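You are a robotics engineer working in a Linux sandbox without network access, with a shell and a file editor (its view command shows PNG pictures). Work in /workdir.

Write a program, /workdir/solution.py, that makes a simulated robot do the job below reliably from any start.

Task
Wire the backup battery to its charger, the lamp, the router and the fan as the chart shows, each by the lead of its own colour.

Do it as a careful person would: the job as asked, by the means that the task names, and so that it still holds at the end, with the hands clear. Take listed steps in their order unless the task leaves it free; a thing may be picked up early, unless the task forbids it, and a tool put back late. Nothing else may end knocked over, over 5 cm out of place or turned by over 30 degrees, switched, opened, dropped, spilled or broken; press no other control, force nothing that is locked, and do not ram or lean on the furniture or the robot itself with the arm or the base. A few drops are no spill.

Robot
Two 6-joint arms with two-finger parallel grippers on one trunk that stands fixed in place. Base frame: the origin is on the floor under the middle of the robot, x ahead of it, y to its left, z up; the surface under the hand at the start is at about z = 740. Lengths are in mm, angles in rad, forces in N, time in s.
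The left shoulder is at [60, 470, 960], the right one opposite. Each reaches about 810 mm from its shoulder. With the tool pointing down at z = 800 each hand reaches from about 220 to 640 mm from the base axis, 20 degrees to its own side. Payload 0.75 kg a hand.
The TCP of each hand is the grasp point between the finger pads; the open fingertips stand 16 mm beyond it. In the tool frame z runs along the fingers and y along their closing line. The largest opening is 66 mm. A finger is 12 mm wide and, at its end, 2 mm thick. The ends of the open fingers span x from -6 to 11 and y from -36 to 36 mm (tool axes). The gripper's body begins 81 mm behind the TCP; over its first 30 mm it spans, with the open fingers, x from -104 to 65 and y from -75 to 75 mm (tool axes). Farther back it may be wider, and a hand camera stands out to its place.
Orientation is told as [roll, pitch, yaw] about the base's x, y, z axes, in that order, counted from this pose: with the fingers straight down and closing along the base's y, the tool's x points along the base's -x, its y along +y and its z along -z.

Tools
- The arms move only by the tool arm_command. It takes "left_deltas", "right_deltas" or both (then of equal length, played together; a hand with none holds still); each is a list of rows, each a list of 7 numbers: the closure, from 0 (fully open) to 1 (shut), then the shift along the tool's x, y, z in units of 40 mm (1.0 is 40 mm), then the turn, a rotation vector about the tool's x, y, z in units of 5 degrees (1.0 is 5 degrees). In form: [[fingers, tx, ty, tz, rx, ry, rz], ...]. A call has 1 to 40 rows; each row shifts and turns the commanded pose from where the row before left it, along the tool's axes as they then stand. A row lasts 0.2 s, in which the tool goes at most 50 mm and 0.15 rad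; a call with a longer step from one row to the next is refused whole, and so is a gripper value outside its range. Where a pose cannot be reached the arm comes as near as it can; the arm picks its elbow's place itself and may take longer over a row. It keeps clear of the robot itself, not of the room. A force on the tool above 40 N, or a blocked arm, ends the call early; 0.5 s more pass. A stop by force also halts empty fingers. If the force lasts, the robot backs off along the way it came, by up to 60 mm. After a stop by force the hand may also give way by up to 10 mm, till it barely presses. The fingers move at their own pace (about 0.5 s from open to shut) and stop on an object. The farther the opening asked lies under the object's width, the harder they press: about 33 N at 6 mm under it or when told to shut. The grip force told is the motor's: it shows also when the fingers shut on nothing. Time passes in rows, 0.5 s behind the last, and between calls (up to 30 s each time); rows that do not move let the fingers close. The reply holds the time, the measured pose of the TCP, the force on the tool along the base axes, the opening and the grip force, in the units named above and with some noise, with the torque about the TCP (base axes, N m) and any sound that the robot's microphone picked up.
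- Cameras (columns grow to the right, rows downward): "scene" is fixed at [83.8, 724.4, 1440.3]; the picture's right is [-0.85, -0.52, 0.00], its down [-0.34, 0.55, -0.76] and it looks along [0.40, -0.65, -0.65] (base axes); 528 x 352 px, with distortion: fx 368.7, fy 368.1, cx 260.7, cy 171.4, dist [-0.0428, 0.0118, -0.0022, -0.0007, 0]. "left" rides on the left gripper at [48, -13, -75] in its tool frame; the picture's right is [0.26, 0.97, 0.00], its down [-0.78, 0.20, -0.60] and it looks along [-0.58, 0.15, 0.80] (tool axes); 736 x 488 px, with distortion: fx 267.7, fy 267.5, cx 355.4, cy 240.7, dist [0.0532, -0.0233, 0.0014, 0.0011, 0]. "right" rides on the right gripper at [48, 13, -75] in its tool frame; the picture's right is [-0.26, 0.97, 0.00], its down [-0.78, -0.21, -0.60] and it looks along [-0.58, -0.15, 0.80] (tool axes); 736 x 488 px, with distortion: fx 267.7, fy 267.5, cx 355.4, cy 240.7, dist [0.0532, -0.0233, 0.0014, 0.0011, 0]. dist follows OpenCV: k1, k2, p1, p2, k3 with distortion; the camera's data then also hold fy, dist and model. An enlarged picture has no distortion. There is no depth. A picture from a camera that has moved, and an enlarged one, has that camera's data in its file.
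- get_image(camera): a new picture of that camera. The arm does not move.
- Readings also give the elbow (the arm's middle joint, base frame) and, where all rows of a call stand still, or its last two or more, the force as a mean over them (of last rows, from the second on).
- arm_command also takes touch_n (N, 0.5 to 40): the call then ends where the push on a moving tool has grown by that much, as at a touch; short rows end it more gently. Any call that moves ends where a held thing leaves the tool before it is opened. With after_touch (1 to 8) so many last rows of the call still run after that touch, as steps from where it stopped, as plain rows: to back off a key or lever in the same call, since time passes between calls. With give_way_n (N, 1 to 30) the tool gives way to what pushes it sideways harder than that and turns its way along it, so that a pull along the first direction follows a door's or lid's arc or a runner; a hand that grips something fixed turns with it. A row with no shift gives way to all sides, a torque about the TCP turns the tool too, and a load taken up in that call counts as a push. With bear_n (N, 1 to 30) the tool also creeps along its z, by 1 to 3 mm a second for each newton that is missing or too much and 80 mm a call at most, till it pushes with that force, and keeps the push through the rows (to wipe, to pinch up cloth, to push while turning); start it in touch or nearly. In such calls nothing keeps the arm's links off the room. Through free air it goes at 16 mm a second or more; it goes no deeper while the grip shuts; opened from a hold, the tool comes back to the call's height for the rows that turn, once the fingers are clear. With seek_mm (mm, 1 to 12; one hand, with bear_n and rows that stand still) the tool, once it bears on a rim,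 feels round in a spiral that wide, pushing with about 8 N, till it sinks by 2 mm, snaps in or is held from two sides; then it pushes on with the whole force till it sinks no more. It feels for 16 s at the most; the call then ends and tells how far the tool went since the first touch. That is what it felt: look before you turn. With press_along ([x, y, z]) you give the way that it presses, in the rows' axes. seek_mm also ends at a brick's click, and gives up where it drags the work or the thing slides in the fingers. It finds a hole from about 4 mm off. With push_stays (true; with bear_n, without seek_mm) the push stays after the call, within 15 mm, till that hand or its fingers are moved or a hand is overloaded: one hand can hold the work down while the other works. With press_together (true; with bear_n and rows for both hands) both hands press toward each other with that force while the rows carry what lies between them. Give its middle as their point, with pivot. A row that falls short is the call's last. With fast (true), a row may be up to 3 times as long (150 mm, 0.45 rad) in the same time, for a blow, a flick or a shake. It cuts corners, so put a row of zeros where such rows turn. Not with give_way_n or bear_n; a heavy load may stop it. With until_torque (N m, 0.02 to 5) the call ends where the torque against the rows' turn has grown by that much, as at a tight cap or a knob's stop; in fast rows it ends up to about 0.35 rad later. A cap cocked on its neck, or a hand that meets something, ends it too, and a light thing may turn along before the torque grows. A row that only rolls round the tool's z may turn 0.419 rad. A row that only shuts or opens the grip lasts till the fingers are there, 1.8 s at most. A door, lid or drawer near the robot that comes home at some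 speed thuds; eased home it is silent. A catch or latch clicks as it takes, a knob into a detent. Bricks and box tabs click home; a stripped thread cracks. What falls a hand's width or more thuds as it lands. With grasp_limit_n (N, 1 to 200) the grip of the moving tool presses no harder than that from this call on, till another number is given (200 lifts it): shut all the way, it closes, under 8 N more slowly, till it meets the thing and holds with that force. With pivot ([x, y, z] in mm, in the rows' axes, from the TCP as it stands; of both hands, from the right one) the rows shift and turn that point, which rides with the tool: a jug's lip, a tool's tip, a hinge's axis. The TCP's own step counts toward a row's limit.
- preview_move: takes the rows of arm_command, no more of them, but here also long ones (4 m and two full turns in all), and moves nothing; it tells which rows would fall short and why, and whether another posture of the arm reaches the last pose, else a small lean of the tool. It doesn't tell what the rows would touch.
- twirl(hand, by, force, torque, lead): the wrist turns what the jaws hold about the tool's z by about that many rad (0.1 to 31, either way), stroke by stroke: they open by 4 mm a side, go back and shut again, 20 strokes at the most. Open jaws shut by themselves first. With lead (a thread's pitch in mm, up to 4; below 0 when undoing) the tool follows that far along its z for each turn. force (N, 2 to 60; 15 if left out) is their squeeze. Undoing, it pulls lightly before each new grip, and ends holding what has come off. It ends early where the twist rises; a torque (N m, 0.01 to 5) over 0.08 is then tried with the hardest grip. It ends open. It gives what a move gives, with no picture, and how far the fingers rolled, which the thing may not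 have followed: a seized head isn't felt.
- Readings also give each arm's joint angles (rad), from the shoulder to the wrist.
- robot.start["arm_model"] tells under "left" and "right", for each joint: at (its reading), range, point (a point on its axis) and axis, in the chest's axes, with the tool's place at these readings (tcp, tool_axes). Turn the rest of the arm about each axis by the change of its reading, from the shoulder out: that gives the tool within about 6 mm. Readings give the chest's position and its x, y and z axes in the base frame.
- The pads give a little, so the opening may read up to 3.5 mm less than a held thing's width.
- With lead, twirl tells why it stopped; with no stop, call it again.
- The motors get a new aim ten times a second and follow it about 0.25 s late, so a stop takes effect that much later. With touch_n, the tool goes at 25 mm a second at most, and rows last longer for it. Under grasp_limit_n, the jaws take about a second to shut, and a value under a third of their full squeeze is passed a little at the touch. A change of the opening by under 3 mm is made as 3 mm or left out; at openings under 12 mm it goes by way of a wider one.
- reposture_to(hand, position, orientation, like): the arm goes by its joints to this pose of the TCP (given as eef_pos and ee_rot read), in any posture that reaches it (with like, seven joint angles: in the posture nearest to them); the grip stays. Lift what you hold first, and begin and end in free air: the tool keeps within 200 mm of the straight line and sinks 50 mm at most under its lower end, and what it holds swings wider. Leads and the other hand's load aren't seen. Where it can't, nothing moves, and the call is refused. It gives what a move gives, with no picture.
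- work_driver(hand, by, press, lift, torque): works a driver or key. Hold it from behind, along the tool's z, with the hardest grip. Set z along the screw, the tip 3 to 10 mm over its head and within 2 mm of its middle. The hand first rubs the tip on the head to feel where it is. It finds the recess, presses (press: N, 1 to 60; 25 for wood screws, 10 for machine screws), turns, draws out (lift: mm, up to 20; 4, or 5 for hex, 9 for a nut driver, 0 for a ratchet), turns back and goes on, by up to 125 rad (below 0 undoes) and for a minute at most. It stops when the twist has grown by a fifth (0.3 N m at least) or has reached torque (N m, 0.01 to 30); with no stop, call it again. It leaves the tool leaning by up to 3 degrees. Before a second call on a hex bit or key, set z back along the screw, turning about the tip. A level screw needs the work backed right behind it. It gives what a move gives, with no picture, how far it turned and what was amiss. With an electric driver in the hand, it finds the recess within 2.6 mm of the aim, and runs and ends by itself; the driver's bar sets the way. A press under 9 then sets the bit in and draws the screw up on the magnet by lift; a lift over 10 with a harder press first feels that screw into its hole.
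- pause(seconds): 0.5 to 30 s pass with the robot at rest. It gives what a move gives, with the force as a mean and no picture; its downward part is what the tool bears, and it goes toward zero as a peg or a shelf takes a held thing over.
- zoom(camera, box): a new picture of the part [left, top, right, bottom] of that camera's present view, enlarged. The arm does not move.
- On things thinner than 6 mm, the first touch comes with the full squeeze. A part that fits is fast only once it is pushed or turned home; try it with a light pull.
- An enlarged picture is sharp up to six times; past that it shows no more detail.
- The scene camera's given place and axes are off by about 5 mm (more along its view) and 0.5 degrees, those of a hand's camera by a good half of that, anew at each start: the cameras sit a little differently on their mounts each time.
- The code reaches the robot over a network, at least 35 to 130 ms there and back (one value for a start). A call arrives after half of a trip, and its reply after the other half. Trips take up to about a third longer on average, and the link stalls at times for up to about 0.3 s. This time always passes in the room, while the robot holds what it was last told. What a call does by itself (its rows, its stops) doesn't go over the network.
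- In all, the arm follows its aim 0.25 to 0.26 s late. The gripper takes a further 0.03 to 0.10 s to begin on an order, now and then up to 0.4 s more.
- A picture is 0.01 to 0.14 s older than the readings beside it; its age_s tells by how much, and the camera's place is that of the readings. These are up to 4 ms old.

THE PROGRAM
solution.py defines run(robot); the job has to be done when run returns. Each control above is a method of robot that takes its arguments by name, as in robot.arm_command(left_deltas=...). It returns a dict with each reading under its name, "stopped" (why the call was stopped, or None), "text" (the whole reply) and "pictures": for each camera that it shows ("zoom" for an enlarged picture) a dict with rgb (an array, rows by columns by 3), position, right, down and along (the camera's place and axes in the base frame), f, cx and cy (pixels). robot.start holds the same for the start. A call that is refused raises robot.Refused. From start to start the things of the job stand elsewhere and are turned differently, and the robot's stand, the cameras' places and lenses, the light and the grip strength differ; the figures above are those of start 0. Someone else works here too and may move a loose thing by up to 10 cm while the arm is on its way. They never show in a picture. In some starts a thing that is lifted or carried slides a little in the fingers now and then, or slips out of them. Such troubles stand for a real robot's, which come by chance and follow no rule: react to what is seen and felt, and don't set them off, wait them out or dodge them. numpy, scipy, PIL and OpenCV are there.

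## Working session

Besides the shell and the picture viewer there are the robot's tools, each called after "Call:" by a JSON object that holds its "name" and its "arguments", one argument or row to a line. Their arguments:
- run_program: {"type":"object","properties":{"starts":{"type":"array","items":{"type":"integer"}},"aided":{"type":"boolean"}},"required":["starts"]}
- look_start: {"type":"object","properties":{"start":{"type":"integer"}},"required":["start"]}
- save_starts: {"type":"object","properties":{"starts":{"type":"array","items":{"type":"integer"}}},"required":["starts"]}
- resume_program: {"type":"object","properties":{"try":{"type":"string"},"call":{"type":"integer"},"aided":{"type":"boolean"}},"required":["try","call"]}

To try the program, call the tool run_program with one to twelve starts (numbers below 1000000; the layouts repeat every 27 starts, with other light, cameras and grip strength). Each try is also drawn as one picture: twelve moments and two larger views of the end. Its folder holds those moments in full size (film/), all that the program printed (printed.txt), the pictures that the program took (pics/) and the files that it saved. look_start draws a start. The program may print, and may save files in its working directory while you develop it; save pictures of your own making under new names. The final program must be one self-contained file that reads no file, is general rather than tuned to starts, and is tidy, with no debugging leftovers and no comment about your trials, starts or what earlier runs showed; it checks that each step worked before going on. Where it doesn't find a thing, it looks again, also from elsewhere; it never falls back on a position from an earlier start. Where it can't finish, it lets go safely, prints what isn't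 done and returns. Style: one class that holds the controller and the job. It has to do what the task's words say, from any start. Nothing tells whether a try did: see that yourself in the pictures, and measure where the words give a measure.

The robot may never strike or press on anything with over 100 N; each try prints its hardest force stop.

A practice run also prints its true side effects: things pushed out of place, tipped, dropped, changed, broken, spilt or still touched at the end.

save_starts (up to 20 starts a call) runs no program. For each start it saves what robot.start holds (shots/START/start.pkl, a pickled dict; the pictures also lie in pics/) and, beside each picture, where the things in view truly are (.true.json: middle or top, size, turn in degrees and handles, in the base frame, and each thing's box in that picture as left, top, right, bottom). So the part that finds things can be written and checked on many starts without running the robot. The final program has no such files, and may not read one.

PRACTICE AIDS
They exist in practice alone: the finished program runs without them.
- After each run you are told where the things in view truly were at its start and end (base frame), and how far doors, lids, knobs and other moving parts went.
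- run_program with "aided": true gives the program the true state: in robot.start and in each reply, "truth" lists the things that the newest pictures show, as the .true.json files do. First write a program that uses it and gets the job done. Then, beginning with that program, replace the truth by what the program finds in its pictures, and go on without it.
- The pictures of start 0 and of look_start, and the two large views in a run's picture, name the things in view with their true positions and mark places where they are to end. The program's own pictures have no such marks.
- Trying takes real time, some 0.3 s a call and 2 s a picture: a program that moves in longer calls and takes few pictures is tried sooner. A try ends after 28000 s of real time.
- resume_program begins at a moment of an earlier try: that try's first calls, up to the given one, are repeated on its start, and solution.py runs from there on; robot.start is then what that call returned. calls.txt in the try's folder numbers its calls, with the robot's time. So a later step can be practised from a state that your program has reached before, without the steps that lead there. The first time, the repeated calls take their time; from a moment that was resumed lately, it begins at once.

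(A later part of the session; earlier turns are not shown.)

```bash
cd /workdir && ls && wc -l src/*.py && cat build.sh && cat src/a_head.py
```

```text
__pycache__
an1.py
an10.py
an11.py
an12.py
an2.py
an3.py
an4.py
an5.py
an6.py
an7.py
an8.py
an9.py
bak
build.sh
cs.py
cv_.py
d.py
dev.py
drag.py
ds.py
ed.py
geo.py
hv.py
kin.py
lab.py
lab2.py
mo.py
mont.py
ov.py
pics
pl.py
ps.py
pz.py
r1.py
ring0.py
runs
sh.py
shots
solution.py
src
start0
sv.py
sv2.py
tmp
tp.py
tv.py
v0.py
v1.py
v2.py
v3.py
v4.py
v5.py
v6.py
  125 src/a_head.py
  361 src/b_vision.py
  137 src/c_body.py
  222 src/d_class.py
   61 src/dev.py
  474 src/e_job.py
   20 src/t1.py
   25 src/t2.py
   34 src/t3.py
   14 src/t4.py
   16 src/t5.py
 1489 total
#!/bin/bash
# usage: build.sh [tail]
cd /workdir
cat src/a_head.py src/b_vision.py src/c_body.py src/d_class.py src/e_job.py > solution.py
[ $# = 0 ] && sed -i '/^ *log(/d' solution.py
for t in "$@"; do cat src/$t.py >> solution.py; done
python -m py_compile solution.py && wc -l solution.py
"""Wires the backup battery to its charger, the lamp, the router and the fan.

The hands' cameras find the socket rings and, from them, the board and the arms' own errors.
Each plug is then taken from the table, measured in the fingers, steered onto its socket by
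sight and pushed till it snaps home. A plug that lies awkwardly is first drawn into the open by
its cord. At the end every socket is checked by sight.

Lengths are in mm, angles in rad, forces in N.
"""
from contextlib import contextmanager, suppress
from itertools import product
from types import SimpleNamespace as NS

import cv2
import numpy as np
from scipy.ndimage import gaussian_filter1d
from scipy.optimize import least_squares
from scipy.spatial.transform import Rotation

UP = np.array([0.0, 0.0, 1.0])
FINGERS_DOWN = np.diag([-1.0, 1.0, -1.0])
JOINTS = [0, 1, 3, 4, 5, 6]
SIDE = {"left": 1, "right": -1}
TABLE = 740.0
LEVER = 200.0  # a turn counts as the shift that it makes at this distance
# How far each joint's aim has to lead it to turn it backward and forward.
FRICTION_LAG = np.array([[-4, -40, -14, -6, -6, -6], [4, -3, 5, 6, 6, 6]]) / 1000
STIFFNESS = np.array([160, 240, 320, 57, 90, 40]) * 1000.0  # N mm a rad
# How far the joints' readings and a camera's mount (turn, shift) are usually off.
OFFSET_SPREAD = np.radians([1.5, 1.0, 1.0, 4.0, 3.0, 2.0])
MOUNT_SPREAD = np.array([0.01, 0.01, 0.01, 3.0, 3.0, 3.0])
# The left hand's views of the board, mirrored for the right: distance, y, height, yaw, lean, roll.
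SURVEY = [(165, 250, 140, 0, 0.8, 0), (145, 110, 120, 0, 0.85, 0), (145, 110, 70, 0, 0.5, 0),
          (125, 200, 70, 0, 0.5, -0.25), (125, 290, 70, 0.15, 0.5, 0), (125, 380, 70, 0, 0.45, -0.4),
          (145, 330, 160, -0.3, 0.9, 0), (165, 250, 160, 0, 0.15, 0)]

# The sockets from left to right: name, place along the board, colour of the face, the chart's lead for it.
SOCKETS = [("charger", 348.0, "red", "red"), ("lamp", 209.5, "yellow", "yellow"),
           ("battery CHARGE", 78.0, "black", "red"), ("battery LAMP", 26.0, "black", "yellow"),
           ("battery ROUTER", -26.0, "black", "white"), ("battery FAN", -78.0, "black", "blue"),
           ("router", -211.5, "white", "white"), ("fan", -349.0, "blue", "blue")]
LEADS = ("red", "yellow", "white", "blue")
ALONG = np.array([s[1] for s in SOCKETS])
SOCKET_HEIGHT, RING, HOLE = 42.0, 9.1, 3.25
# Corners of what stands on the board, from the middle of the sockets' row: the devices, the board,
# the lamp's shade and stem, the router's aerials, the fan's cage, and the chart behind them.
OBSTACLES = np.array([[(0, -400, -42), (120, 400, 45)], [(-10, -420, -42), (130, 420, -8)],
                      [(-10, 173, 130), (62, 246, 178)], [(20, 200, 0), (70, 220, 170)],
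                      [(58, -260, 0), (75, -163, 150)], [(25, -411, 45), (95, -287, 170)],
                      [(150, -400, -42), (400, 400, 260)]], float)
STAND = np.array([(-500, -900, 0), (176, 900, 845)], float)  # where the robot keeps its hands out, in the base frame
# Corners of the hand's parts in the tool frame: the fingers, their bulges, rail, housing and camera.
HAND_PARTS = [[(-10, -18, -20), (16, 18, -10)], [(-22, -32, -81), (28, 32, -35)], [(-45, -75, -111), (30, 75, -81)],
              [(-104, -24, -160), (40, 24, -92)], [(35, -35, -95), (68, 35, -60)]]
HAND = np.concatenate([np.stack(np.meshgrid(*[np.linspace(a, b, int((b - a) / 16) + 2) for a, b in zip(*part)]), -1)
                       .reshape(-1, 3) for part in HAND_PARTS])

# A plug: a pin, a round body, and a boot that tapers to the cord.
PIN, BODY, BOOT = 10.0, 30.0, 10.0
BODY_R, BOOT_R, BOOT_END_R, CORD_R, BEVEL = 6.43, 4.46, 2.97, 2.25, 0.75
PLUG_BOX = np.array([(-BODY - BOOT, -BODY_R, -BODY_R), (0, BODY_R, BODY_R)])
# Points of its outline: part (body, boot, front rim, rear rim, boot's end), side, place on the part.
OUTLINE = np.array([(part, side, t) for side in (1, -1) for part, places in enumerate(
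    [(0.04, 0.96, 20), (0.1, 0.92, 8), (0.05, 0.9, 10), (0.15, 1.1, 8), (0.15, 0.8, 4)]) for t in np.linspace(*places)])
# The mix of red, green and blue that sets each lead off best.
TINT = {"red": (1.0, -1.0, 0.0), "yellow": (0.7, 0.3, -1.0), "blue": (-0.3, -0.7, 1.0), "white": (1.0, 0.0, 0.0)}

GRIP_PLACE = 17.0  # from the body's front to the middle of the finger pads
BOOT_GRIP = (39.5, 13.0)  # the same with the pads against the body's rear, and how far the fingertips reach under it
HOME_GAP = (1.9, 3.5)  # the gap that a picture shows between a socket and a plug that is home: usually, and at most
PLUG_WIDTH = (10.0, 13.5)  # what the opening may read with a plug's body in the fingers
BODY_PUSH, BOOT_PUSH = (12.0, 32.0), (44.0, 44.0)  # the hardest push before the pin is in the hole, and after
OPEN, NARROW = 0.55, 0.64  # the fingers' closure on the way to a plug, and to a cord
LIFT, STANDOFF = 60.0, 65.0  # how high a plug is carried, and how far from the socket its body arrives


# Geometry

def unit(v):
    return v / np.maximum(np.linalg.norm(v, axis=-1, keepdims=True), 1e-9)


def turn(vector):
    """Rotation matrix of a rotation vector."""
    return cv2.Rodrigues(np.asarray(vector, float))[0]


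def turn_of(matrix):
    """Rotation vectors of rotation matrices."""
    return Rotation.from_matrix(matrix.reshape(-1, 3, 3)).as_rotvec().reshape(matrix.shape[:-1])


def heading(yaw, rise=0.0):
    return np.array([np.cos(yaw) * np.cos(rise), np.sin(yaw) * np.cos(rise), np.sin(rise)])


def yaw_of(v):
    return np.arctan2(v[1], v[0])


def attitude(yaw, lean, roll=0.0):
    """Tool axes with the fingertips leaning ahead along yaw, rolled about that direction."""
    return turn([0, 0, yaw]) @ turn([roll, 0, 0]) @ turn([0, -lean, 0]) @ FINGERS_DOWN


def sockets_of(colour):
    return [number for number, socket in enumerate(SOCKETS) if socket[3] == colour]


def middle_of(plug):
    return plug.front - plug.axis * BODY / 2


def distance_to(box, points):
    """How near each cloud of points comes to a box."""
    return np.linalg.norm(points - np.clip(points, *box), axis=-1).min(-1)


def spokes(normal, count):
    """Unit vectors round a normal."""
    first = unit(np.cross(UP, normal))
    a = np.arange(count)[:, None] * 2 * np.pi / count
    return np.cos(a) * first + np.sin(a) * np.cross(normal, first)
```

```bash
cd /workdir && cat src/b_vision.py
```

```text
# Pictures

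def project(view, points):
    """Pixels of points in space."""
    local = (points - view.p) @ view.R
    return local[..., :2] / np.maximum(local[..., 2:], 1e-3) * view.f + view.c


def sight(view, pixel):
    """The ray through a pixel."""
    return unit(view.R @ np.append((pixel - view.c) / view.f, 1.0))


def in_picture(view, pixels, margin=3):
    return ((pixels > margin) & (pixels < np.array(view.rgb.shape[1::-1]) - 1 - margin)).all(-1)


def sample(image, pixels):
    """An image's values at places between its pixels."""
    grid = pixels.reshape(-1, pixels.shape[-2], 2).astype(np.float32)
    found = cv2.remap(image, grid, None, cv2.INTER_LINEAR, borderMode=cv2.BORDER_REPLICATE)
    return found.reshape(pixels.shape[:-1] + image.shape[2:])


def slopes(image, pixels, normals, reach):
    """Offsets along the normals, and the picture's slope at each."""
    count = int(max(reach, 1.5) * 3) + 9
    offsets = np.arange(-count, count + 1) / 3
    line = pixels[:, None] + normals[:, None] * offsets[:, None]
    across = normals[:, None, ::-1] * [1, -1]
    profile = sum(sample(image, line + k * across) for k in (-1, 0, 1)) / 3
    return offsets[8:-8], gaussian_filter1d(profile, 3, axis=1, order=1)[:, 8:-8] * 3


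def peaks(offsets, slope):
    """Place and height of each row's highest peak."""
    k = slope[:, 1:-1].argmax(1) + 1
    a, b, c = (slope[np.arange(len(k)), k + j] for j in (-1, 0, 1))
    return offsets[k] + np.clip((a - c) / np.minimum(2 * (a - 2 * b + c), -1e-6), -1, 1) / 3, b


def robust_step(jacobian, offsets, weights, scale, firmness, drift):
    """Outlier-proof step of an outline's pose towards measured edges, held by a prior."""
    step = np.zeros(jacobian.shape[1])
    for _ in range(5):
        w = weights / (1 + ((offsets - jacobian @ step) / scale) ** 2)
        step = np.linalg.solve(jacobian.T @ (jacobian * w[:, None]) + firmness,
                               jacobian.T @ (w * offsets) - firmness @ drift)
    return step, offsets - jacobian @ step


def colour_masks(rgb):
    """Where the picture shows the colour of each lead, and of the table."""
    hue, sat, val = cv2.split(cv2.cvtColor(cv2.GaussianBlur(rgb, (0, 0), 0.7) / 255, cv2.COLOR_RGB2HSV))
    table = (hue > 155) & (hue < 207) & (sat > 0.2) & (val > 0.12)
    level = np.median(val[table]) if table.sum() > 50 else 0.45
    return {"red": ((hue < 14) | (hue > 340)) & (sat > 0.4) & (val > 0.15),
            "yellow": (hue > 40) & (hue < 68) & (sat > 0.42) & (val > 0.25),
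            "blue": (hue > 211) & (hue < 245) & (sat > 0.45) & (val > 0.18),
            "white": (sat < 0.2) & (val > 1.0 * level), "table": table}


def other_leads(masks, colour):
    """Where there is a lead of another colour."""
    return cv2.dilate(np.any([masks[other] for other in TINT if other != colour], axis=0).astype(np.uint8), None)


def face_colour(rgb):
    """Names the colour of the face round a socket."""
    r, g, b = rgb
    if r > 1.7 * g and r > 50:
        return "red"
    if min(r, g) > 1.5 * b and r > 70:
        return "yellow"
    if b > 1.7 * r and b > 1.4 * g and b > 60:
        return "blue"
    return "white" if min(rgb) > 90 else "black"


def fit_ring(view, centre, normal, play=0.15, reaches=(2, 1.5, 1, 0.6, 0.4, 0.4), depth=50.0):
    """Fits a socket's ring and hole. play and depth tell how far normal and distance are trusted."""
    count = 72
    start = np.r_[centre, yaw_of(normal), np.arcsin(normal[2])]
    radii = np.repeat([RING, HOLE], count)[:, None]
    ray = unit(centre - view.p)
    firmness = np.diag([4e-4, 4e-4, 4e-4, (0.5 / play) ** 2, (0.5 / play) ** 2])
    firmness[:3, :3] += np.outer(ray, ray) * (0.5 / depth) ** 2

    def outline(x, wider=0.0):
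        return project(view, x[:3] + np.tile(spokes(heading(*x[3:]), count), (2, 1)) * (radii + wider))

    x = start.copy()
    for reach in reaches:
        pixels = outline(x)
        outward = outline(x, 1.0) - pixels
        scale = np.linalg.norm(outward, axis=1).mean()
        tangent = np.concatenate([np.roll(u, 1, 0) - np.roll(u, -1, 0) for u in np.split(pixels, 2)])
        normals = unit(tangent[:, ::-1] * [1, -1])
        normals *= np.sign((normals * outward).sum(1))[:, None]
        free = in_picture(view, pixels)
        if free[:count].sum() < 6 or scale > 40:
            return None
        inner, outer = (sample(view.rgb, outline(x, d))[:count][free[:count]] for d in (-2.2, 2.2))
        step_up = outer - inner
        strong = np.linalg.norm(step_up, axis=1) >= np.median(np.linalg.norm(step_up, axis=1))
        offsets, slope = slopes(view.rgb, pixels, normals, reach * scale)
        found, height = peaks(offsets, np.r_[slope[:count] @ unit(np.median(step_up[strong], axis=0)),
                                             slope[count:].sum(2) / 3 ** 0.5])
        seen = free & (height > 2)
        jacobian = np.array([((outline(x + e * 1e-4) - pixels) * normals).sum(1) / 1e-4 for e in np.eye(5)]).T
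        step, rest = robust_step(jacobian, found, seen * np.repeat([1, 0.3], count),
                                 max(0.4, reach * scale / 4), firmness, x - start)
        x += step
    good = seen & (np.abs(rest) < max(0.6, 0.12 * scale))
    return NS(centre=x[:3], normal=heading(*x[3:]), rim=good[:count].mean(), hole=good[count:].mean(),
              size=scale * RING, face=face_colour(np.median(outer, axis=0)))


def find_rings(view):
    """All socket rings that the picture shows whole: dark spots in an even, lighter collar."""
    grey = cv2.GaussianBlur(view.rgb.min(2), (0, 0), 0.7)
    circle = spokes(heading(0), 16)
    spots = []
    for level in range(24, 170, 12):
        _, labels, stats, centres = cv2.connectedComponentsWithStats((grey < level).astype(np.uint8))
        area, box = stats[:, 4], stats[:, 2:4]
        for i in np.flatnonzero((area >= 10) & (area < 9000) & (area > 0.45 * box.prod(1))
                                & (box.max(1) < 3 * box.min(1))):
            x, y, w, h, _ = stats[i]
            spread = np.cov(np.argwhere(labels[y:y + h, x:x + w] == i)[:, ::-1].T) + np.eye(2) / 12
            shape = 2 * np.linalg.cholesky(spread)
            if abs(area[i] / (np.pi * np.linalg.det(shape)) - 1) < 0.08:
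                tones = sample(grey, centres[i] + np.multiply.outer([0.4, 1.7, 2.1], circle[:, 1:] @ shape.T))
                spots.append((np.percentile(tones[1:], 10) - tones[0].mean() - 2 * tones[1:].std(), centres[i], shape))
    rings, tried = [], []
    for score, pixel, shape in sorted(spots, key=lambda s: -s[0]):
        ray = sight(view, pixel)
        if score < 12 or ray[0] < 0.35 or ray[2] > 0.1 or any(np.linalg.norm(pixel - t) < 4 for t in tried):
            continue
        tried.append(pixel)
        model = project(view, view.p + ray * 200 + circle * HOLE)
        distance = 200 * np.sqrt(np.sqrt(np.linalg.det(2 * np.cov(model.T, bias=True))) / np.linalg.det(shape))
        fits = [fit_ring(view, view.p + ray * distance * k, heading(0)) for k in (1, 0.8, 1.2)]
        ring = max(filter(None, fits), key=lambda r: r.rim, default=None)
        if ring and ring.rim > 0.75 and ring.size > 6 and abs(ring.centre[2] - TABLE - SOCKET_HEIGHT) < 80:
            rings.append(ring)
    return rings


def name_rings(rings):
    """Pairs of socket number and ring, by the faces' colours and the rings' spacing."""
    readings = set()
    for anchor in rings:
        for k in range(len(SOCKETS)):
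            places = [ALONG[k] + np.sign(r.centre[1] - anchor.centre[1]) * np.linalg.norm(r.centre - anchor.centre)
                      for r in rings]
            nearest = [int(np.abs(place - ALONG).argmin()) for place in places]
            readings.add(tuple((j, i) for i, j in enumerate(nearest)
                               if abs(places[i] - ALONG[j]) < 14 and SOCKETS[j][2] == rings[i].face))
    best = [r for r in readings if len(r) == max(map(len, readings))]
    return [(j, rings[i]) for j, i in best[0]] if len(best) == 1 else []


def plug_outline(view, front, axis):
    """Points of the silhouettes of plugs with these front faces and axes: pixels and outward normals."""
    front, axis = front[..., None, :], axis[..., None, :]
    ahead = ((view.p - front) * axis).sum(-1, keepdims=True)
    toward = view.p - front - ahead * axis
    away = np.linalg.norm(toward, axis=-1, keepdims=True) + 1e-6
    toward = toward / away
    part, side, t = (OUTLINE[:, i:i + 1] for i in range(3))
    taper = (BOOT_R - BOOT_END_R) / BOOT
    on_body = np.arccos(np.clip(BODY_R / away, -1, 1))
    on_boot = np.arccos(np.clip((BOOT_R + taper * (ahead + BODY)) / away, -1, 1))
    parts = [part == i for i in range(5)]
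    place = np.select(parts, [-t * (BODY - BEVEL), -BODY - t * BOOT, 0, 0.3 * BEVEL - BODY, -BODY - BOOT])
    radius = np.select(parts, [BODY_R, BOOT_R - taper * t * BOOT, BODY_R, BODY_R - 0.3 * BEVEL, BOOT_END_R])
    angle = side * np.select(parts, [on_body, on_boot, np.where(ahead < 0, t * on_body, np.pi - t * (np.pi - on_body)),
                                     on_body - t * np.sign(ahead + BODY), on_boot - t * np.sign(ahead + BODY + BOOT)])
    radial = np.cos(angle) * toward + np.sin(angle) * np.cross(axis, toward)
    points = front + place * axis + radius * radial
    tangent = np.where(part >= 2, np.cross(axis, radial), axis + parts[1] * taper * radial)
    pixels = project(view, points)
    normals = unit(project(view, points + 0.01 * tangent) - pixels)[..., ::-1] * [1, -1]
    core = project(view, front - axis * np.where(parts[1] | parts[4], BODY + BOOT / 2, BODY / 2))
    return pixels, normals * np.sign(((pixels - core) * normals).sum(-1, keepdims=True))


def plug_hulls(view, front, axis):
    """Convex outlines in the picture of a plug's body, its boot and the start of its cord."""
    rim = spokes(axis, 24)
    rings = [((0, BODY_R), (BODY - BEVEL, BODY_R)), ((BODY, BOOT_R), (BODY + BOOT, BOOT_END_R)),
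             ((BODY + BOOT, CORD_R), (BODY + BOOT + 15, CORD_R + 0.5))]
    return [cv2.convexHull(np.concatenate([project(view, front - s * axis + r * rim) for s, r in ends])
                           .astype(np.float32)) for ends in rings]


def best_guesses(view, colour, fronts, axes, use, band):
    """Candidate poses in the order of how well their outlines part the plug's colour from what is round it."""
    tint = cv2.GaussianBlur(view.rgb @ np.float32(TINT[colour]), (0, 0), max(0.7, band / 3))
    pixels, normals = plug_outline(view, fronts, axes)
    pixels, normals = pixels[:, use], normals[:, use]
    contrast = sample(tint, pixels - band * normals) - sample(tint, pixels + band * normals)
    return [(fronts[i], axes[i]) for i in np.argsort(-np.tanh(contrast / 40).mean(1))]


def fit_plug(view, colour, front, axis, firmness, reaches, use=True, cover=None):
    """Fits a plug's outline. firmness holds place, yaw and rise to their starting values.

    A plug in the open comes with cover, a mask of what may lie on it; without, it is in the fingers' shade.
    """
    shaded = cover is None
    tones, tint = (np.log(view.rgb + 12) * 200, unit(np.array(TINT[colour]))) if shaded else (view.rgb, TINT[colour])
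    start = np.r_[front, yaw_of(axis), np.arcsin(axis[2])]
    x = start.copy()
    for reach in reaches:
        scale = view.f / np.linalg.norm(x[:3] - view.p)
        if not 0.3 < scale < 40:
            return None
        trials = x + np.r_[np.zeros((1, 5)), np.eye(5) * 1e-4]
        outlines, normals = plug_outline(view, trials[:, :3], heading(*trials[:, 3:].T).T)
        pixels, normals = outlines[0], normals[0]
        hulls = plug_hulls(view, x[:3], heading(*x[3:]))
        bare = np.array([all(cv2.pointPolygonTest(hull, tuple(u), False) < 0 for hull in hulls)
                         for u in pixels + 0.6 * scale * normals])
        bare &= in_picture(view, pixels) & use & (shaded or sample(cover, pixels) == 0)
        offsets, slope = slopes(tones, pixels, normals, reach * scale)
        found, height = peaks(offsets, np.maximum(-slope @ tint, 0.4 * shaded * np.linalg.norm(slope, axis=2)))
        seen = bare & (height > 2.5)
        jacobian = ((outlines[1:] - pixels) * normals).sum(2).T / 1e-4
        step, rest = robust_step(jacobian, found, seen, max(0.5, reach * scale / 4), firmness, x - start)
        x += step
    good = seen & (np.abs(rest) < max(0.8, 0.2 * scale))
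    boot = OUTLINE[:, 0] == 1
    return NS(colour=colour, front=x[:3], axis=heading(*x[3:]), boot=good[boot].sum() / max(3, bare[boot].sum()),
              match=good.sum() / max(0.8 * np.sum(use), 40, bare.sum()))


def lying_plug(view, colour, middle, yaw, cover):
    """The plug that lies near a place on the table, pointing along yaw or against it."""
    scale = view.f / np.linalg.norm(middle - view.p)
    firmness = np.diag([0.02, 0.02, 0.6, 1.0, 30.0]) ** 2
    rng = np.random.default_rng(0)
    fits = []
    for way in (yaw, yaw + np.pi):
        axes = heading(way + rng.normal(0, 0.2, 400), np.zeros(400)).T
        fronts = middle + axes * (BODY / 2 + rng.normal(0, 3, (400, 1))) + rng.normal(0, 1.5, (400, 3)) * [1, 1, 0]
        front, axis = best_guesses(view, colour, fronts, axes, OUTLINE[:, 0] < 3, 1.5 * scale)[0]
        fits.append(fit_plug(view, colour, front, axis, firmness, (2.5, 2, 1.5, 1, 0.7, 0.5), cover=cover))
    return max(filter(None, fits), key=lambda p: p.match + 0.3 * p.boot, default=None)


def held_plug(view, colour, front, near_side):
    """The plug between the fingers, in axes along its expected direction."""
    part, side, t = OUTLINE.T
    # The nearer finger hides one flank and the other finger shades most of the other.
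    use = np.where(side == near_side, (part != 0) & ((part != 2) | (t < 0.55)), (part != 0) | (t < 0.4) | (t > 0.85))
    firmness = np.diag([0.1, 0.2, 0.1, 60, 2]) ** 2
    rng = np.random.default_rng(0)
    guesses = [(front, heading(0))]
    for spread in (1, 4):
        axes = heading(np.zeros(1500), rng.normal(0, 0.06 * spread, 1500)).T
        fronts = front + (axes - heading(0)) * GRIP_PLACE + rng.normal(0, (1.5 * spread, 1.2, 2), (1500, 3))
        guesses += best_guesses(view, colour, fronts, axes, use, view.f / 120)[:4]
    fits = [fit_plug(view, colour, *guess, firmness, (1.2, 1, 0.8, 0.6, 0.4, 0.4), use) for guess in guesses]
    return max(filter(None, fits), key=lambda plug: plug.match - np.linalg.norm(plug.front - front) / 100, default=None)


def share_covered(view, plug):
    """How much of the front of a held plug lies under another lead."""
    rims = project(view, plug.front + spokes(plug.axis, 24) * BODY_R - np.outer([0, 6] * 12, plug.axis))
    front = cv2.fillConvexPoly(np.zeros(view.rgb.shape[:2], np.uint8), cv2.convexHull(np.int32(rims)), 1)
    masks = colour_masks(view.rgb)
    return max(np.sum(masks[other] * front) for other in LEADS if other != plug.colour) / max(1, front.sum())


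def top_view(view, low, high, height):
    """The picture as seen from above, one pixel a mm, on a level plane; rows run along x."""
    x, y = np.meshgrid(np.arange(low[0], high[0]), np.arange(low[1], high[1]), indexing="ij")
    pixels = project(view, np.stack([x, y, np.full(x.shape, height)], -1))
    return sample(view.rgb, pixels) * in_picture(view, pixels)[..., None].astype(np.float32)


def find_plugs(view, colour, low, high):
    """The plugs of one colour that lie on the table within a rectangle."""
    level = TABLE + BODY_R
    masks = colour_masks(top_view(view, low, high, level))
    solid = cv2.morphologyEx(masks[colour].astype(np.uint8), cv2.MORPH_CLOSE, np.ones((2, 2), np.uint8))
    spread = cv2.dilate(solid, None, iterations=2) | cv2.morphologyEx(solid, cv2.MORPH_CLOSE, None, iterations=6)
    solid |= spread & cv2.dilate(other_leads(masks, colour), None, iterations=2)
    cover = other_leads(colour_masks(view.rgb), colour)
    width = cv2.distanceTransform(solid, cv2.DIST_L2, 5)
    table = cv2.findNonZero(cv2.erode(masks["table"].astype(np.uint8), np.ones((9, 9), np.uint8)))
    if table is None:
        return []
    on_table = cv2.fillConvexPoly(np.zeros_like(solid), cv2.convexHull(table), 1)
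    count, labels = cv2.connectedComponents((width > 4.3).astype(np.uint8))
    plugs = []
    for i in range(1, count):
        cells = np.argwhere(labels == i)
        if not 12 < len(cells) < 900 or on_table[tuple(cells.T)].mean() < 0.2:
            continue
        long_way = np.linalg.eigh(np.cov(cells.T))[1][:, 1]
        plug = lying_plug(view, colour, np.append(cells.mean(0) + low, level), yaw_of(long_way), cover)
        if plug and plug.match > 0.55 and abs(plug.front[2] - level) < 25:
            plugs.append(NS(**vars(plug), crossings=crossings(view, plug, cover)))
    return plugs


def crossings(view, plug, cover):
    """The places along a plug, counted from its grip, at which another lead lies in the fingers' way."""
    places = np.arange(-120, 17)
    grid = plug.front + places[:, None, None] * plug.axis + np.arange(-16, 17)[:, None] * np.cross(UP, plug.axis)
    seen = sample(cv2.erode(cover, None), project(view, grid + UP * BODY_R))
    seen[places > -8, 11:22] = 0  # its own pin
    return places[seen.sum(1) >= 3] + GRIP_PLACE


def landing(crossed):
    """How far ahead of a plug's grip the fingers can come down between other leads; None if nowhere."""
    return next((offset for offset in (0, 5, -5, 10, 15, 20) if np.sum(np.abs(crossed - offset + 3) < 15) < 3), None)


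def table_map(views, plug, level, mouth, inward):
    """Points along a plug's cord, and a function that tells how much free table there is round a place."""
    low = np.round(plug.front[:2]) - [330, 230]
    seen = [colour_masks(top_view(view, low, low + 460, level)) for view in views]
    masks = {name: np.any([each[name] for each in seen], axis=0) for name in seen[0]}
    before_board = (np.dstack(np.indices(masks["table"].shape)) + low - mouth[:2]) @ inward[:2] < -5
    own, others = masks[plug.colour] & before_board, other_leads(masks, plug.colour) > 0
    # The way from the plug to each cell: short along its cord, longer under other leads.
    toll = np.select([own, others], [1.1, 1.6], 12).astype(np.float32)
    length = np.full(own.shape, 999, np.float32)
    length[330, 230] = 0
    for _ in range(260):
        length = np.minimum(length, cv2.erode(length, None) + toll)
    unknown = cv2.morphologyEx(np.uint8(~masks["table"] & ~own), cv2.MORPH_OPEN, np.ones((9, 9), np.uint8))
    room = cv2.distanceTransform(np.uint8(~(others | (unknown > 0) | own & (length > 280))), cv2.DIST_L2, 5)
    cells, lengths, depths = np.argwhere(own), length[own], cv2.GaussianBlur(np.float32(own), (0, 0), 2)[own]
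    cord = []
    for place in range(55, 250, 10) if own.any() else ():
        best = np.argmax(depths * (np.abs(lengths - place) < 4))
        near = (np.linalg.norm(cells - cells[best], axis=1) < 12) & (np.abs(lengths - place) < 20)
        if near.sum() > 50:
            way = -np.cov(cells[near].T, lengths[near])[2, :2]
            cord.append(NS(point=np.append(cells[best] + low, level), yaw=yaw_of(way), length=place))
    return cord, lambda points: sample(room, (points[..., :2] - low)[..., ::-1])


def seated_plug(view, colour, mouth, inward):
    """The plug that sticks in a socket, if there is one, with its gap to the socket's ring."""
    ring = fit_ring(view, mouth, inward, 0.01, depth=0.5)
    if ring and ring.rim > 0.45 and np.linalg.norm(ring.centre - mouth) < 3:
        mouth = ring.centre
    use, cover = OUTLINE[:, 0] != 2, np.zeros(view.rgb.shape[:2], np.uint8)
    firmness = np.diag([1.0, 1.0, 5.0, 15, 60]) ** 2
    firmness[:3, :3] -= 0.99 * np.outer(inward, inward)
    fits = [fit_plug(view, colour, mouth - inward * gap, inward, firmness, (3, 2, 1.5, 1, 0.7, 0.5), use, cover)
            for gap in (0, 4, 8)]
    plug = max((plug for plug in fits if plug and plug.match > 0.55), key=lambda plug: plug.match, default=None)
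    return plug and NS(**vars(plug), gap=(mouth - plug.front) @ inward)
```

```bash
cd /workdir && cat src/c_body.py src/d_class.py
```

```text
# Arms and grips

def make_arm(start, hand):
    """An arm's geometry, and what is known of its state and its errors."""
    model, chest = start["arm_model"][hand], np.array(start["chest position"])
    arm = NS(hand=hand, side=SIDE[hand], at=np.array(model["at"])[JOINTS], range=np.array(model["range"])[JOINTS],
             point=np.array(model["point"])[JOINTS] + chest, axis=unit(np.array(model["axis"])[JOINTS]),
             tcp=model["tcp"] + chest, tool=turn(turn_of(np.transpose(model["tool_axes"]))),
             offsets=np.zeros(6), mount=np.zeros(6), lag=FRICTION_LAG.copy(), closure=0.0)
    arm.q = read_joints(arm, start)
    arm.aim = at_rest(arm)
    tool, picture = forward(arm, arm.q), start["pictures"][hand]
    arm.eye = tool.R.T @ (picture["position"] - tool.p)
    arm.eye_axes = turn(turn_of(tool.R.T @ np.transpose([picture[k] for k in ("right", "down", "along")])))
    arm.lens = NS(f=picture["f"], c=np.array([picture["cx"], picture["cy"]]), size=picture["rgb"].shape[1::-1])
    return arm


def at_rest(arm):
    """The aim with which the joints stay where they are and push nowhere."""
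    return arm.q + arm.lag.mean(0)


def forward(arm, q):
    """Place, axes and Jacobian of the tool, for one set of joint angles or many."""
    axes, shift = np.tile(np.eye(3), q.shape[:-1] + (1, 1)), 0.0
    points, ways = [], []
    for i in range(6):
        angle, cross = (q[..., i] - arm.at[i])[..., None, None], np.cross(np.eye(3), arm.axis[i])
        points.append(axes @ arm.point[i] + shift)
        ways.append(axes @ arm.axis[i])
        axes = axes @ (np.eye(3) + np.sin(angle) * cross + (1 - np.cos(angle)) * (cross @ cross))
        shift = points[-1] - axes @ arm.point[i]
    p = axes @ arm.tcp + shift
    jacobian = np.concatenate([np.cross(ways, p - points), np.multiply(ways, LEVER)], -1)
    return NS(p=p, R=axes @ arm.tool, J=np.moveaxis(jacobian, 0, -1))


def pose_error(tool, p, R):
    """The shift and the turn from the tool to a pose."""
    return np.concatenate([p - tool.p, LEVER * turn_of(R @ tool.R.swapaxes(-1, -2))], -1)


def damped(jacobian, error, damping):
    """The joints' step that takes out an error, by damped least squares."""
    back = jacobian.swapaxes(-1, -2)
    return np.linalg.solve(back @ jacobian + damping ** 2 * np.eye(back.shape[-2]), back @ error[..., None])[..., 0]


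def inverse(arm, p, R, q):
    """Joint angles near q that put the tool at a pose (one or many), and how far they miss it."""
    for _ in range(40):
        tool = forward(arm, q)
        error = pose_error(tool, p, R)
        step = damped(tool.J, error, 6.0)
        q = q + step / np.maximum(1, np.abs(step).max(-1, keepdims=True) / 0.3)
        if np.abs(step).max() < 1e-5:
            break
    return q, np.linalg.norm(error, axis=-1)


def read_joints(arm, reply):
    """The joint readings, refined by the finer reading of the tool's pose."""
    q = np.array(reply[arm.hand + "_joint angles"])[JOINTS]
    axes = Rotation.from_euler("xyz", reply[arm.hand + "_ee_rot"]).as_matrix() @ FINGERS_DOWN
    tool = forward(arm, q)
    return q + damped(tool.J, pose_error(tool, np.array(reply[arm.hand + "_eef_pos"]), axes), 120.0)


def placed(arm, q, places):
    """The joint angles that bring the TCP to these places while the wrist keeps its own."""
    q = q.copy()
    for _ in range(5):
        tool = forward(arm, q)
        q[..., :3] += damped(tool.J[..., :3, :3], places - tool.p, 20.0)
    return q


def joint_path(arm, start, goal, stride, bulge=(0, 0, 0)):
    """Joint angles that take the TCP along a line, or an arch, while the wrist's joints turn evenly."""
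    first, last = forward(arm, np.array([start, goal])).p
    length = np.linalg.norm(last - first) + 2 * np.linalg.norm(bulge)
    count = int(max(length, 200 * np.abs(goal - start).max()) / stride) + 1
    share = np.arange(1, count + 1)[:, None] / count
    places = first + share * (last - first) + (1 - (2 * share - 1) ** 4) * bulge
    return placed(arm, start + share * (goal - start), places)


def eased(start, goal):
    """Aims that slow down towards the goal, so that no joint is carried past it."""
    shares = (0.45, 0.75, 0.92, 1) if np.abs(goal - start)[:3].max() > 0.012 else (0.65, 1)
    return [start + share * (goal - start) for share in shares]


def postures(arm, p, R):
    """For many poses: the true joint angles with the wrist bent either way, and how awkward they are."""
    seed = np.tile([0.0, 0.4, 1.7, 0.0, 0.9, 0.0], (len(p), 1))
    seed[:, 0] = arm.axis[0, 2] * yaw_of((p - arm.point[1]).T)
    q, miss = inverse(arm, p, R, seed)
    q = (np.array([q, q * [1, 1, 1, 1, -1, 1] + [0, 0, 0, np.pi, 0, np.pi]]) + np.pi) % (2 * np.pi) - np.pi
    q, miss = inverse(arm, p, R, np.where(q[:1, :, 4:5] > 0, q, q[::-1]))
    read = q - arm.offsets
    room = np.minimum(read - arm.range[:, 0], arm.range[:, 1] - read).min(-1)
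    bend = np.minimum(np.sign(q[..., 4]) * read[..., 4], np.abs(q[..., 4]))
    return q, (unease(room, 0.12, 0.5) + unease(bend, 0.16, 0.4) + unease(np.minimum(q, read)[..., 2], 0.35, 0.9)
               + np.where(miss < 0.5, 0, np.inf))


def unease(value, least, ample):
    """A cost that is nothing where a value is ample, and endless under the least that will do."""
    return np.where(value < least, np.inf, 4 * (np.maximum(ample - value, 0) / (ample - least)) ** 2)


def usual_hold(lean, behind=GRIP_PLACE, depth=BODY_R):
    """Front and axis in the tool frame of a level plug that was taken with this lean."""
    axis = np.array([-np.cos(lean), 0.0, np.sin(lean)])
    pads = np.array([2.5, 0.0, 16 - (depth - 8.5 * np.sin(lean)) / np.cos(lean)])
    return NS(front=pads + behind * axis, axis=axis)


def plug_axes(axis):
    """Axes of a held plug in the tool frame: ahead, left, up."""
    up = unit(np.cross(axis, [0.0, 1.0, 0.0]))
    return np.column_stack([axis, np.cross(up, axis), up])


def carrying(hold, front, yaw, roll=0.0):
    """The tool's pose that puts a held plug's front at a place, level and pointing along yaw."""
    R = turn(UP * yaw) @ turn([roll, 0, 0]) @ plug_axes(hold.axis).T
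    return front - R @ hold.front, R


def taking(plug, lean, skew):
    """The tool's pose for taking a plug, which the fingers turn by skew as they shut."""
    return carrying(usual_hold(lean, 0), plug.front - plug.axis * GRIP_PLACE, yaw_of(plug.axis) + skew)


class Wiring:
    """Controls both arms and does the job. A step that does not work raises RuntimeError."""

    def __init__(self, robot):
        self.robot = robot
        self.troubles = (RuntimeError, robot.Refused)
        self.reply = robot.start
        self.arms = [make_arm(robot.start, hand) for hand in SIDE]
        self.sightings = []
        self.board = None  # the middle of the sockets' row, and its yaw
        self.shifts = np.zeros((len(SOCKETS), 3))  # how far each socket is off that row
        self.filled = set()  # the sockets that hold a plug
        self.home = set()  # those whose plug is all the way in
        self.tried = []
        self.setbacks = 0

    # Moving

    def note(self, reply):
        self.reply = reply
        for arm in self.arms:
            arm.q = read_joints(arm, reply)

    @staticmethod
    def tool(arm):
        """Where the tool truly is."""
        return forward(arm, arm.q + arm.offsets)

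    def send(self, arm, aims, rest=1, **options):
        """Plays joint aims as rows, with some still rows behind them. Tells whether they all ran."""
        poses = forward(arm, np.vstack([arm.aim, *aims]))
        rows = []
        for p, R, next_p, next_R in zip(poses.p, poses.R, poses.p[1:], poses.R[1:]):
            spin = turn_of(R.T @ next_R)
            count = int(max(np.linalg.norm(next_p - p) / 45, np.linalg.norm(spin) / 0.14)) + 1
            rows += [np.r_[arm.closure, (next_p - p) @ R @ turn(spin * i / count) / count / 40,
                           np.degrees(spin) / count / 5].tolist() for i in range(count)]
        rows += [[arm.closure] + [0.0] * 6] * rest
        for first in range(0, len(rows), 40):
            self.note(self.robot.arm_command(**{arm.hand + "_deltas": rows[first:first + 40]}, **options))
            if self.reply["stopped"]:
                for each in self.arms:
                    each.aim = at_rest(each)
                return False
            if "out of reach" in self.reply["text"]:
                break
        followed = "out of reach" not in self.reply["text"] and np.abs(aims[-1] - arm.q).max() < 0.3
        arm.aim = aims[-1] if followed else at_rest(arm)
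        return followed

    def follow(self, arm, path, free=True):
        """Runs through true joint angles, leading each joint by its friction, which is learnt in free air."""
        before, last, slack, way = arm.q, arm.q, arm.aim - arm.q, np.zeros(6)
        aims = []
        for q in path - arm.offsets:
            way = np.where(np.abs(q - last) > 1e-5, np.sign(q - last), way)
            slack = np.select([way < 0, way > 0], arm.lag, slack)
            aims += [q + slack] if aims else eased(arm.aim, q + slack)
            last = q
        if aims and not self.send(arm, aims):
            raise RuntimeError(self.reply["stopped"] or "the arm did not follow")
        if free:
            trust = np.where(np.abs(last - before) < 0.05, 0.5, 0.25)
            arm.lag += trust * np.where([way < 0, way > 0], 1, 0.6) * np.clip(arm.aim - arm.q - slack, -0.02, 0.02)

    def shift(self, arm, p, R, stride=10.0, free=True):
        """A short straight move."""
        start = arm.q + arm.offsets
        self.follow(arm, joint_path(arm, start, inverse(arm, p, R, start)[0], stride), free)

    def grip(self, arm, closure):
        arm.closure = closure
        self.send(arm, [arm.aim], rest=3)

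    def clearance(self, p, R):
        """For many poses: the hand's distance from the stand, the table, the board's things and their plugs."""
        points = p[:, None] + HAND @ R.swapaxes(1, 2)
        room = np.minimum(distance_to(STAND, points), points[..., 2].min(1) - TABLE - BODY_R)
        if self.board is None:
            return room
        points = (points - self.board[:3]) @ turn(UP * self.board[3])
        plugs = [PLUG_BOX + [0, ALONG[k], 0] for k in self.filled]
        return np.min([room] + [distance_to(box, points) for box in [*OBSTACLES, *plugs]], axis=0)

    def route(self, arm, goal):
        """A path to true joint angles, round what stands in the way."""
        start = arm.q + arm.offsets
        routes = []
        for back, up in ((0, 0), (40, 0), (0, 40), (80, 20), (40, 80), (120, 120)):
            path = joint_path(arm, start, goal, 25.0, (-back, 0, up))
            tools = forward(arm, np.vstack([start, path]))
            routes.append((min(self.clearance(tools.p, tools.R).min(), 20) - (back + up) / 50, path))
        return max(routes, key=lambda route: route[0])[1]

    def travel(self, arm, goal):
        """A long move. Rows may stick where the wrist is straight, so that stretch goes by the joints."""
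        side = np.sign(goal[4] - arm.offsets[4])
        for _ in range(5):
            path = self.route(arm, goal)
            if arm.q[4] * side > 0:
                return self.follow(arm, path)
            bend = (path[:, 4] - arm.offsets[4]) * side
            self.follow(arm, path[bend < -0.2])
            beyond = path[min((bend < 0.2).sum(), len(path) - 1)] - arm.offsets
            pose = forward(arm, beyond)
            try:
                self.note(self.robot.reposture_to(
                    hand=arm.hand, position=pose.p.tolist(), like=np.insert(beyond, 2, 0).tolist(),
                    orientation=Rotation.from_matrix(pose.R @ FINGERS_DOWN).as_euler("xyz").tolist()))
                arm.aim = at_rest(arm) if self.reply["stopped"] else inverse(arm, pose.p, pose.R, arm.q)[0]
            except self.robot.Refused:
                log('>> refused', arm.q, beyond)
                self.cross_by_rows(arm, side)
        raise RuntimeError("the wrist cannot be turned over")

    def cross_by_rows(self, arm, side):
        """Bends the wrist over to its other side, with the TCP kept in place."""
        start = arm.q + arm.offsets
        goal = placed(arm, np.where(np.arange(6) == 4, 0.22 * side + arm.offsets, start), self.tool(arm).p + UP * 15)
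        self.send(arm, joint_path(arm, start, goal, 25.0) + (arm.aim - start))

    def go(self, arm, p, R):
        """Travels to a pose in the handiest posture. Tells whether there is one."""
        q, cost = postures(arm, np.array([p], float), R[None])
        cost = cost[:, 0] + np.abs(q[:, 0] - arm.q).sum(1)
        if cost.min() < np.inf:
            self.travel(arm, q[cost.argmin(), 0])
        return cost.min() < np.inf

    # Seeing

    @staticmethod
    def eye(arm, q, offsets, mount):
        """Place and axes of a hand's camera."""
        tool = forward(arm, q + offsets)
        return NS(p=tool.p + tool.R @ (arm.eye + mount[3:]), R=tool.R @ turn(mount[:3]) @ arm.eye_axes)

    def look(self, arm, at=None, times=1.0):
        """A picture from a hand's camera without distortion: whole, or enlarged round a point."""
        if at is None:
            picture = self.robot.get_image(camera=arm.hand)["pictures"][arm.hand]
        else:
            half = np.array(arm.lens.size) / times / 2
            middle = project(NS(**vars(self.eye(arm, arm.q, arm.offsets, arm.mount)), **vars(arm.lens)), at)
            middle = np.clip(middle, half, arm.lens.size - half)
            box = [round(v) for v in (*(middle - half), *(middle + half))]
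            picture = self.robot.zoom(camera=arm.hand, box=box)["pictures"]["zoom"]
        rgb, f, cx, cy = (picture[k] for k in ("rgb", "f", "cx", "cy"))
        if "dist" in picture:
            lenses = [np.array([[f, 0, cx], [0, fy, cy], [0, 0, 1.0]]) for fy in (picture["fy"], f)]
            maps = cv2.initUndistortRectifyMap(lenses[0], np.array(picture["dist"], float), None, lenses[1],
                                               rgb.shape[1::-1], cv2.CV_32FC1)
            rgb = cv2.remap(rgb, *maps, cv2.INTER_CUBIC)
        return NS(rgb=rgb.astype(np.float32), f=f, c=np.array([cx, cy]),
                  **vars(self.eye(arm, arm.q, arm.offsets, arm.mount)))

    def socket(self, number):
        """Mouth of a socket, and the way into it."""
        return (self.board[:3] + turn(UP * self.board[3]) @ (self.shifts[number] + [0, ALONG[number], 0]),
                heading(self.board[3]))

    def lying_height(self):
        """The height of the axis of a plug that lies on the table."""
        return self.board[2] - SOCKET_HEIGHT + BODY_R

    def record(self, arm, view, number, ring):
        """Keeps a ring as the camera saw it."""
        self.sightings.append(NS(arm=arm, q=arm.q, number=number, size=ring.size,
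                                 centre=(ring.centre - view.p) @ view.R, normal=ring.normal @ view.R))
        if self.board is None:
            self.board = np.append(ring.centre - [0, ALONG[number], 0], 0.0)

    def calibrate(self):
        """Fits the board's place, the joints' offsets and the cameras' mounts to all rings seen."""
        groups = [NS(index=i, **{k: np.array([vars(s)[k] for s in self.sightings if s.arm is arm])
                                 for k in ("q", "number", "size", "centre", "normal")})
                  for i, arm in enumerate(self.arms)]
        spread = np.r_[np.tile(np.r_[OFFSET_SPREAD, MOUNT_SPREAD], 2), np.tile([2.0, 2.0, 0.3], len(SOCKETS))]

        def unpack(x):
            return x[:4], x[4:28].reshape(2, 2, 6), x[28:].reshape(-1, 3)

        def misfit(x):
            board, errors, shifts = unpack(x)
            mouths = board[:3] + (shifts + np.outer(ALONG, [0, 1, 0])) @ turn(UP * board[3]).T
            parts = [x[4:] / spread, [(board[2] - TABLE - SOCKET_HEIGHT) / 1.0]]
            for g in groups:
                if len(g.q):
                    eye = self.eye(self.arms[g.index], g.q, *errors[g.index])
                    rays, normals = (np.einsum("nij,nj->ni", eye.R, v) for v in (g.centre, g.normal))
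                    distance, size = np.linalg.norm(rays, axis=1, keepdims=True), g.size[:, None]
                    miss = eye.p + rays - mouths[g.number]
                    deep = (miss * rays / distance).sum(1, keepdims=True)
                    parts += [(miss - deep * rays / distance) / (0.3 + distance / 600),
                              deep / (0.5 + 0.2 * distance / size),
                              np.cross(normals, heading(board[3])) / (0.005 + 0.4 / size)]
            return np.concatenate([np.ravel(part) for part in parts])

        x = np.r_[self.board, np.ravel([(arm.offsets, arm.mount) for arm in self.arms]), self.shifts.ravel()]
        fit = least_squares(misfit, x, loss="soft_l1", x_scale="jac", max_nfev=25, ftol=1e-4)
        self.board, errors, self.shifts = unpack(fit.x)
        for arm, error in zip(self.arms, errors):
            arm.offsets, arm.mount = error

    def park(self, arm):
        self.go(arm, [350, 330 * arm.side, 1000], attitude(0, 0.25))

    def survey(self, arm, aside):
        """Looks at the sockets from many postures."""
        for back, y, z, yaw, lean, roll in SURVEY:
            spot = [(520 if self.board is None else self.board[0]) - back, y * arm.side + aside, TABLE + z]
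            if self.board is not None:
                spot[0] -= (spot[1] - self.board[1]) * np.tan(self.board[3])
            if not self.go(arm, spot, attitude(yaw * arm.side, lean, roll * arm.side)):
                continue
            view = self.look(arm)
            for number, ring in name_rings(find_rings(view)):
                self.record(arm, view, number, ring)
            if self.sightings:
                self.calibrate()
```

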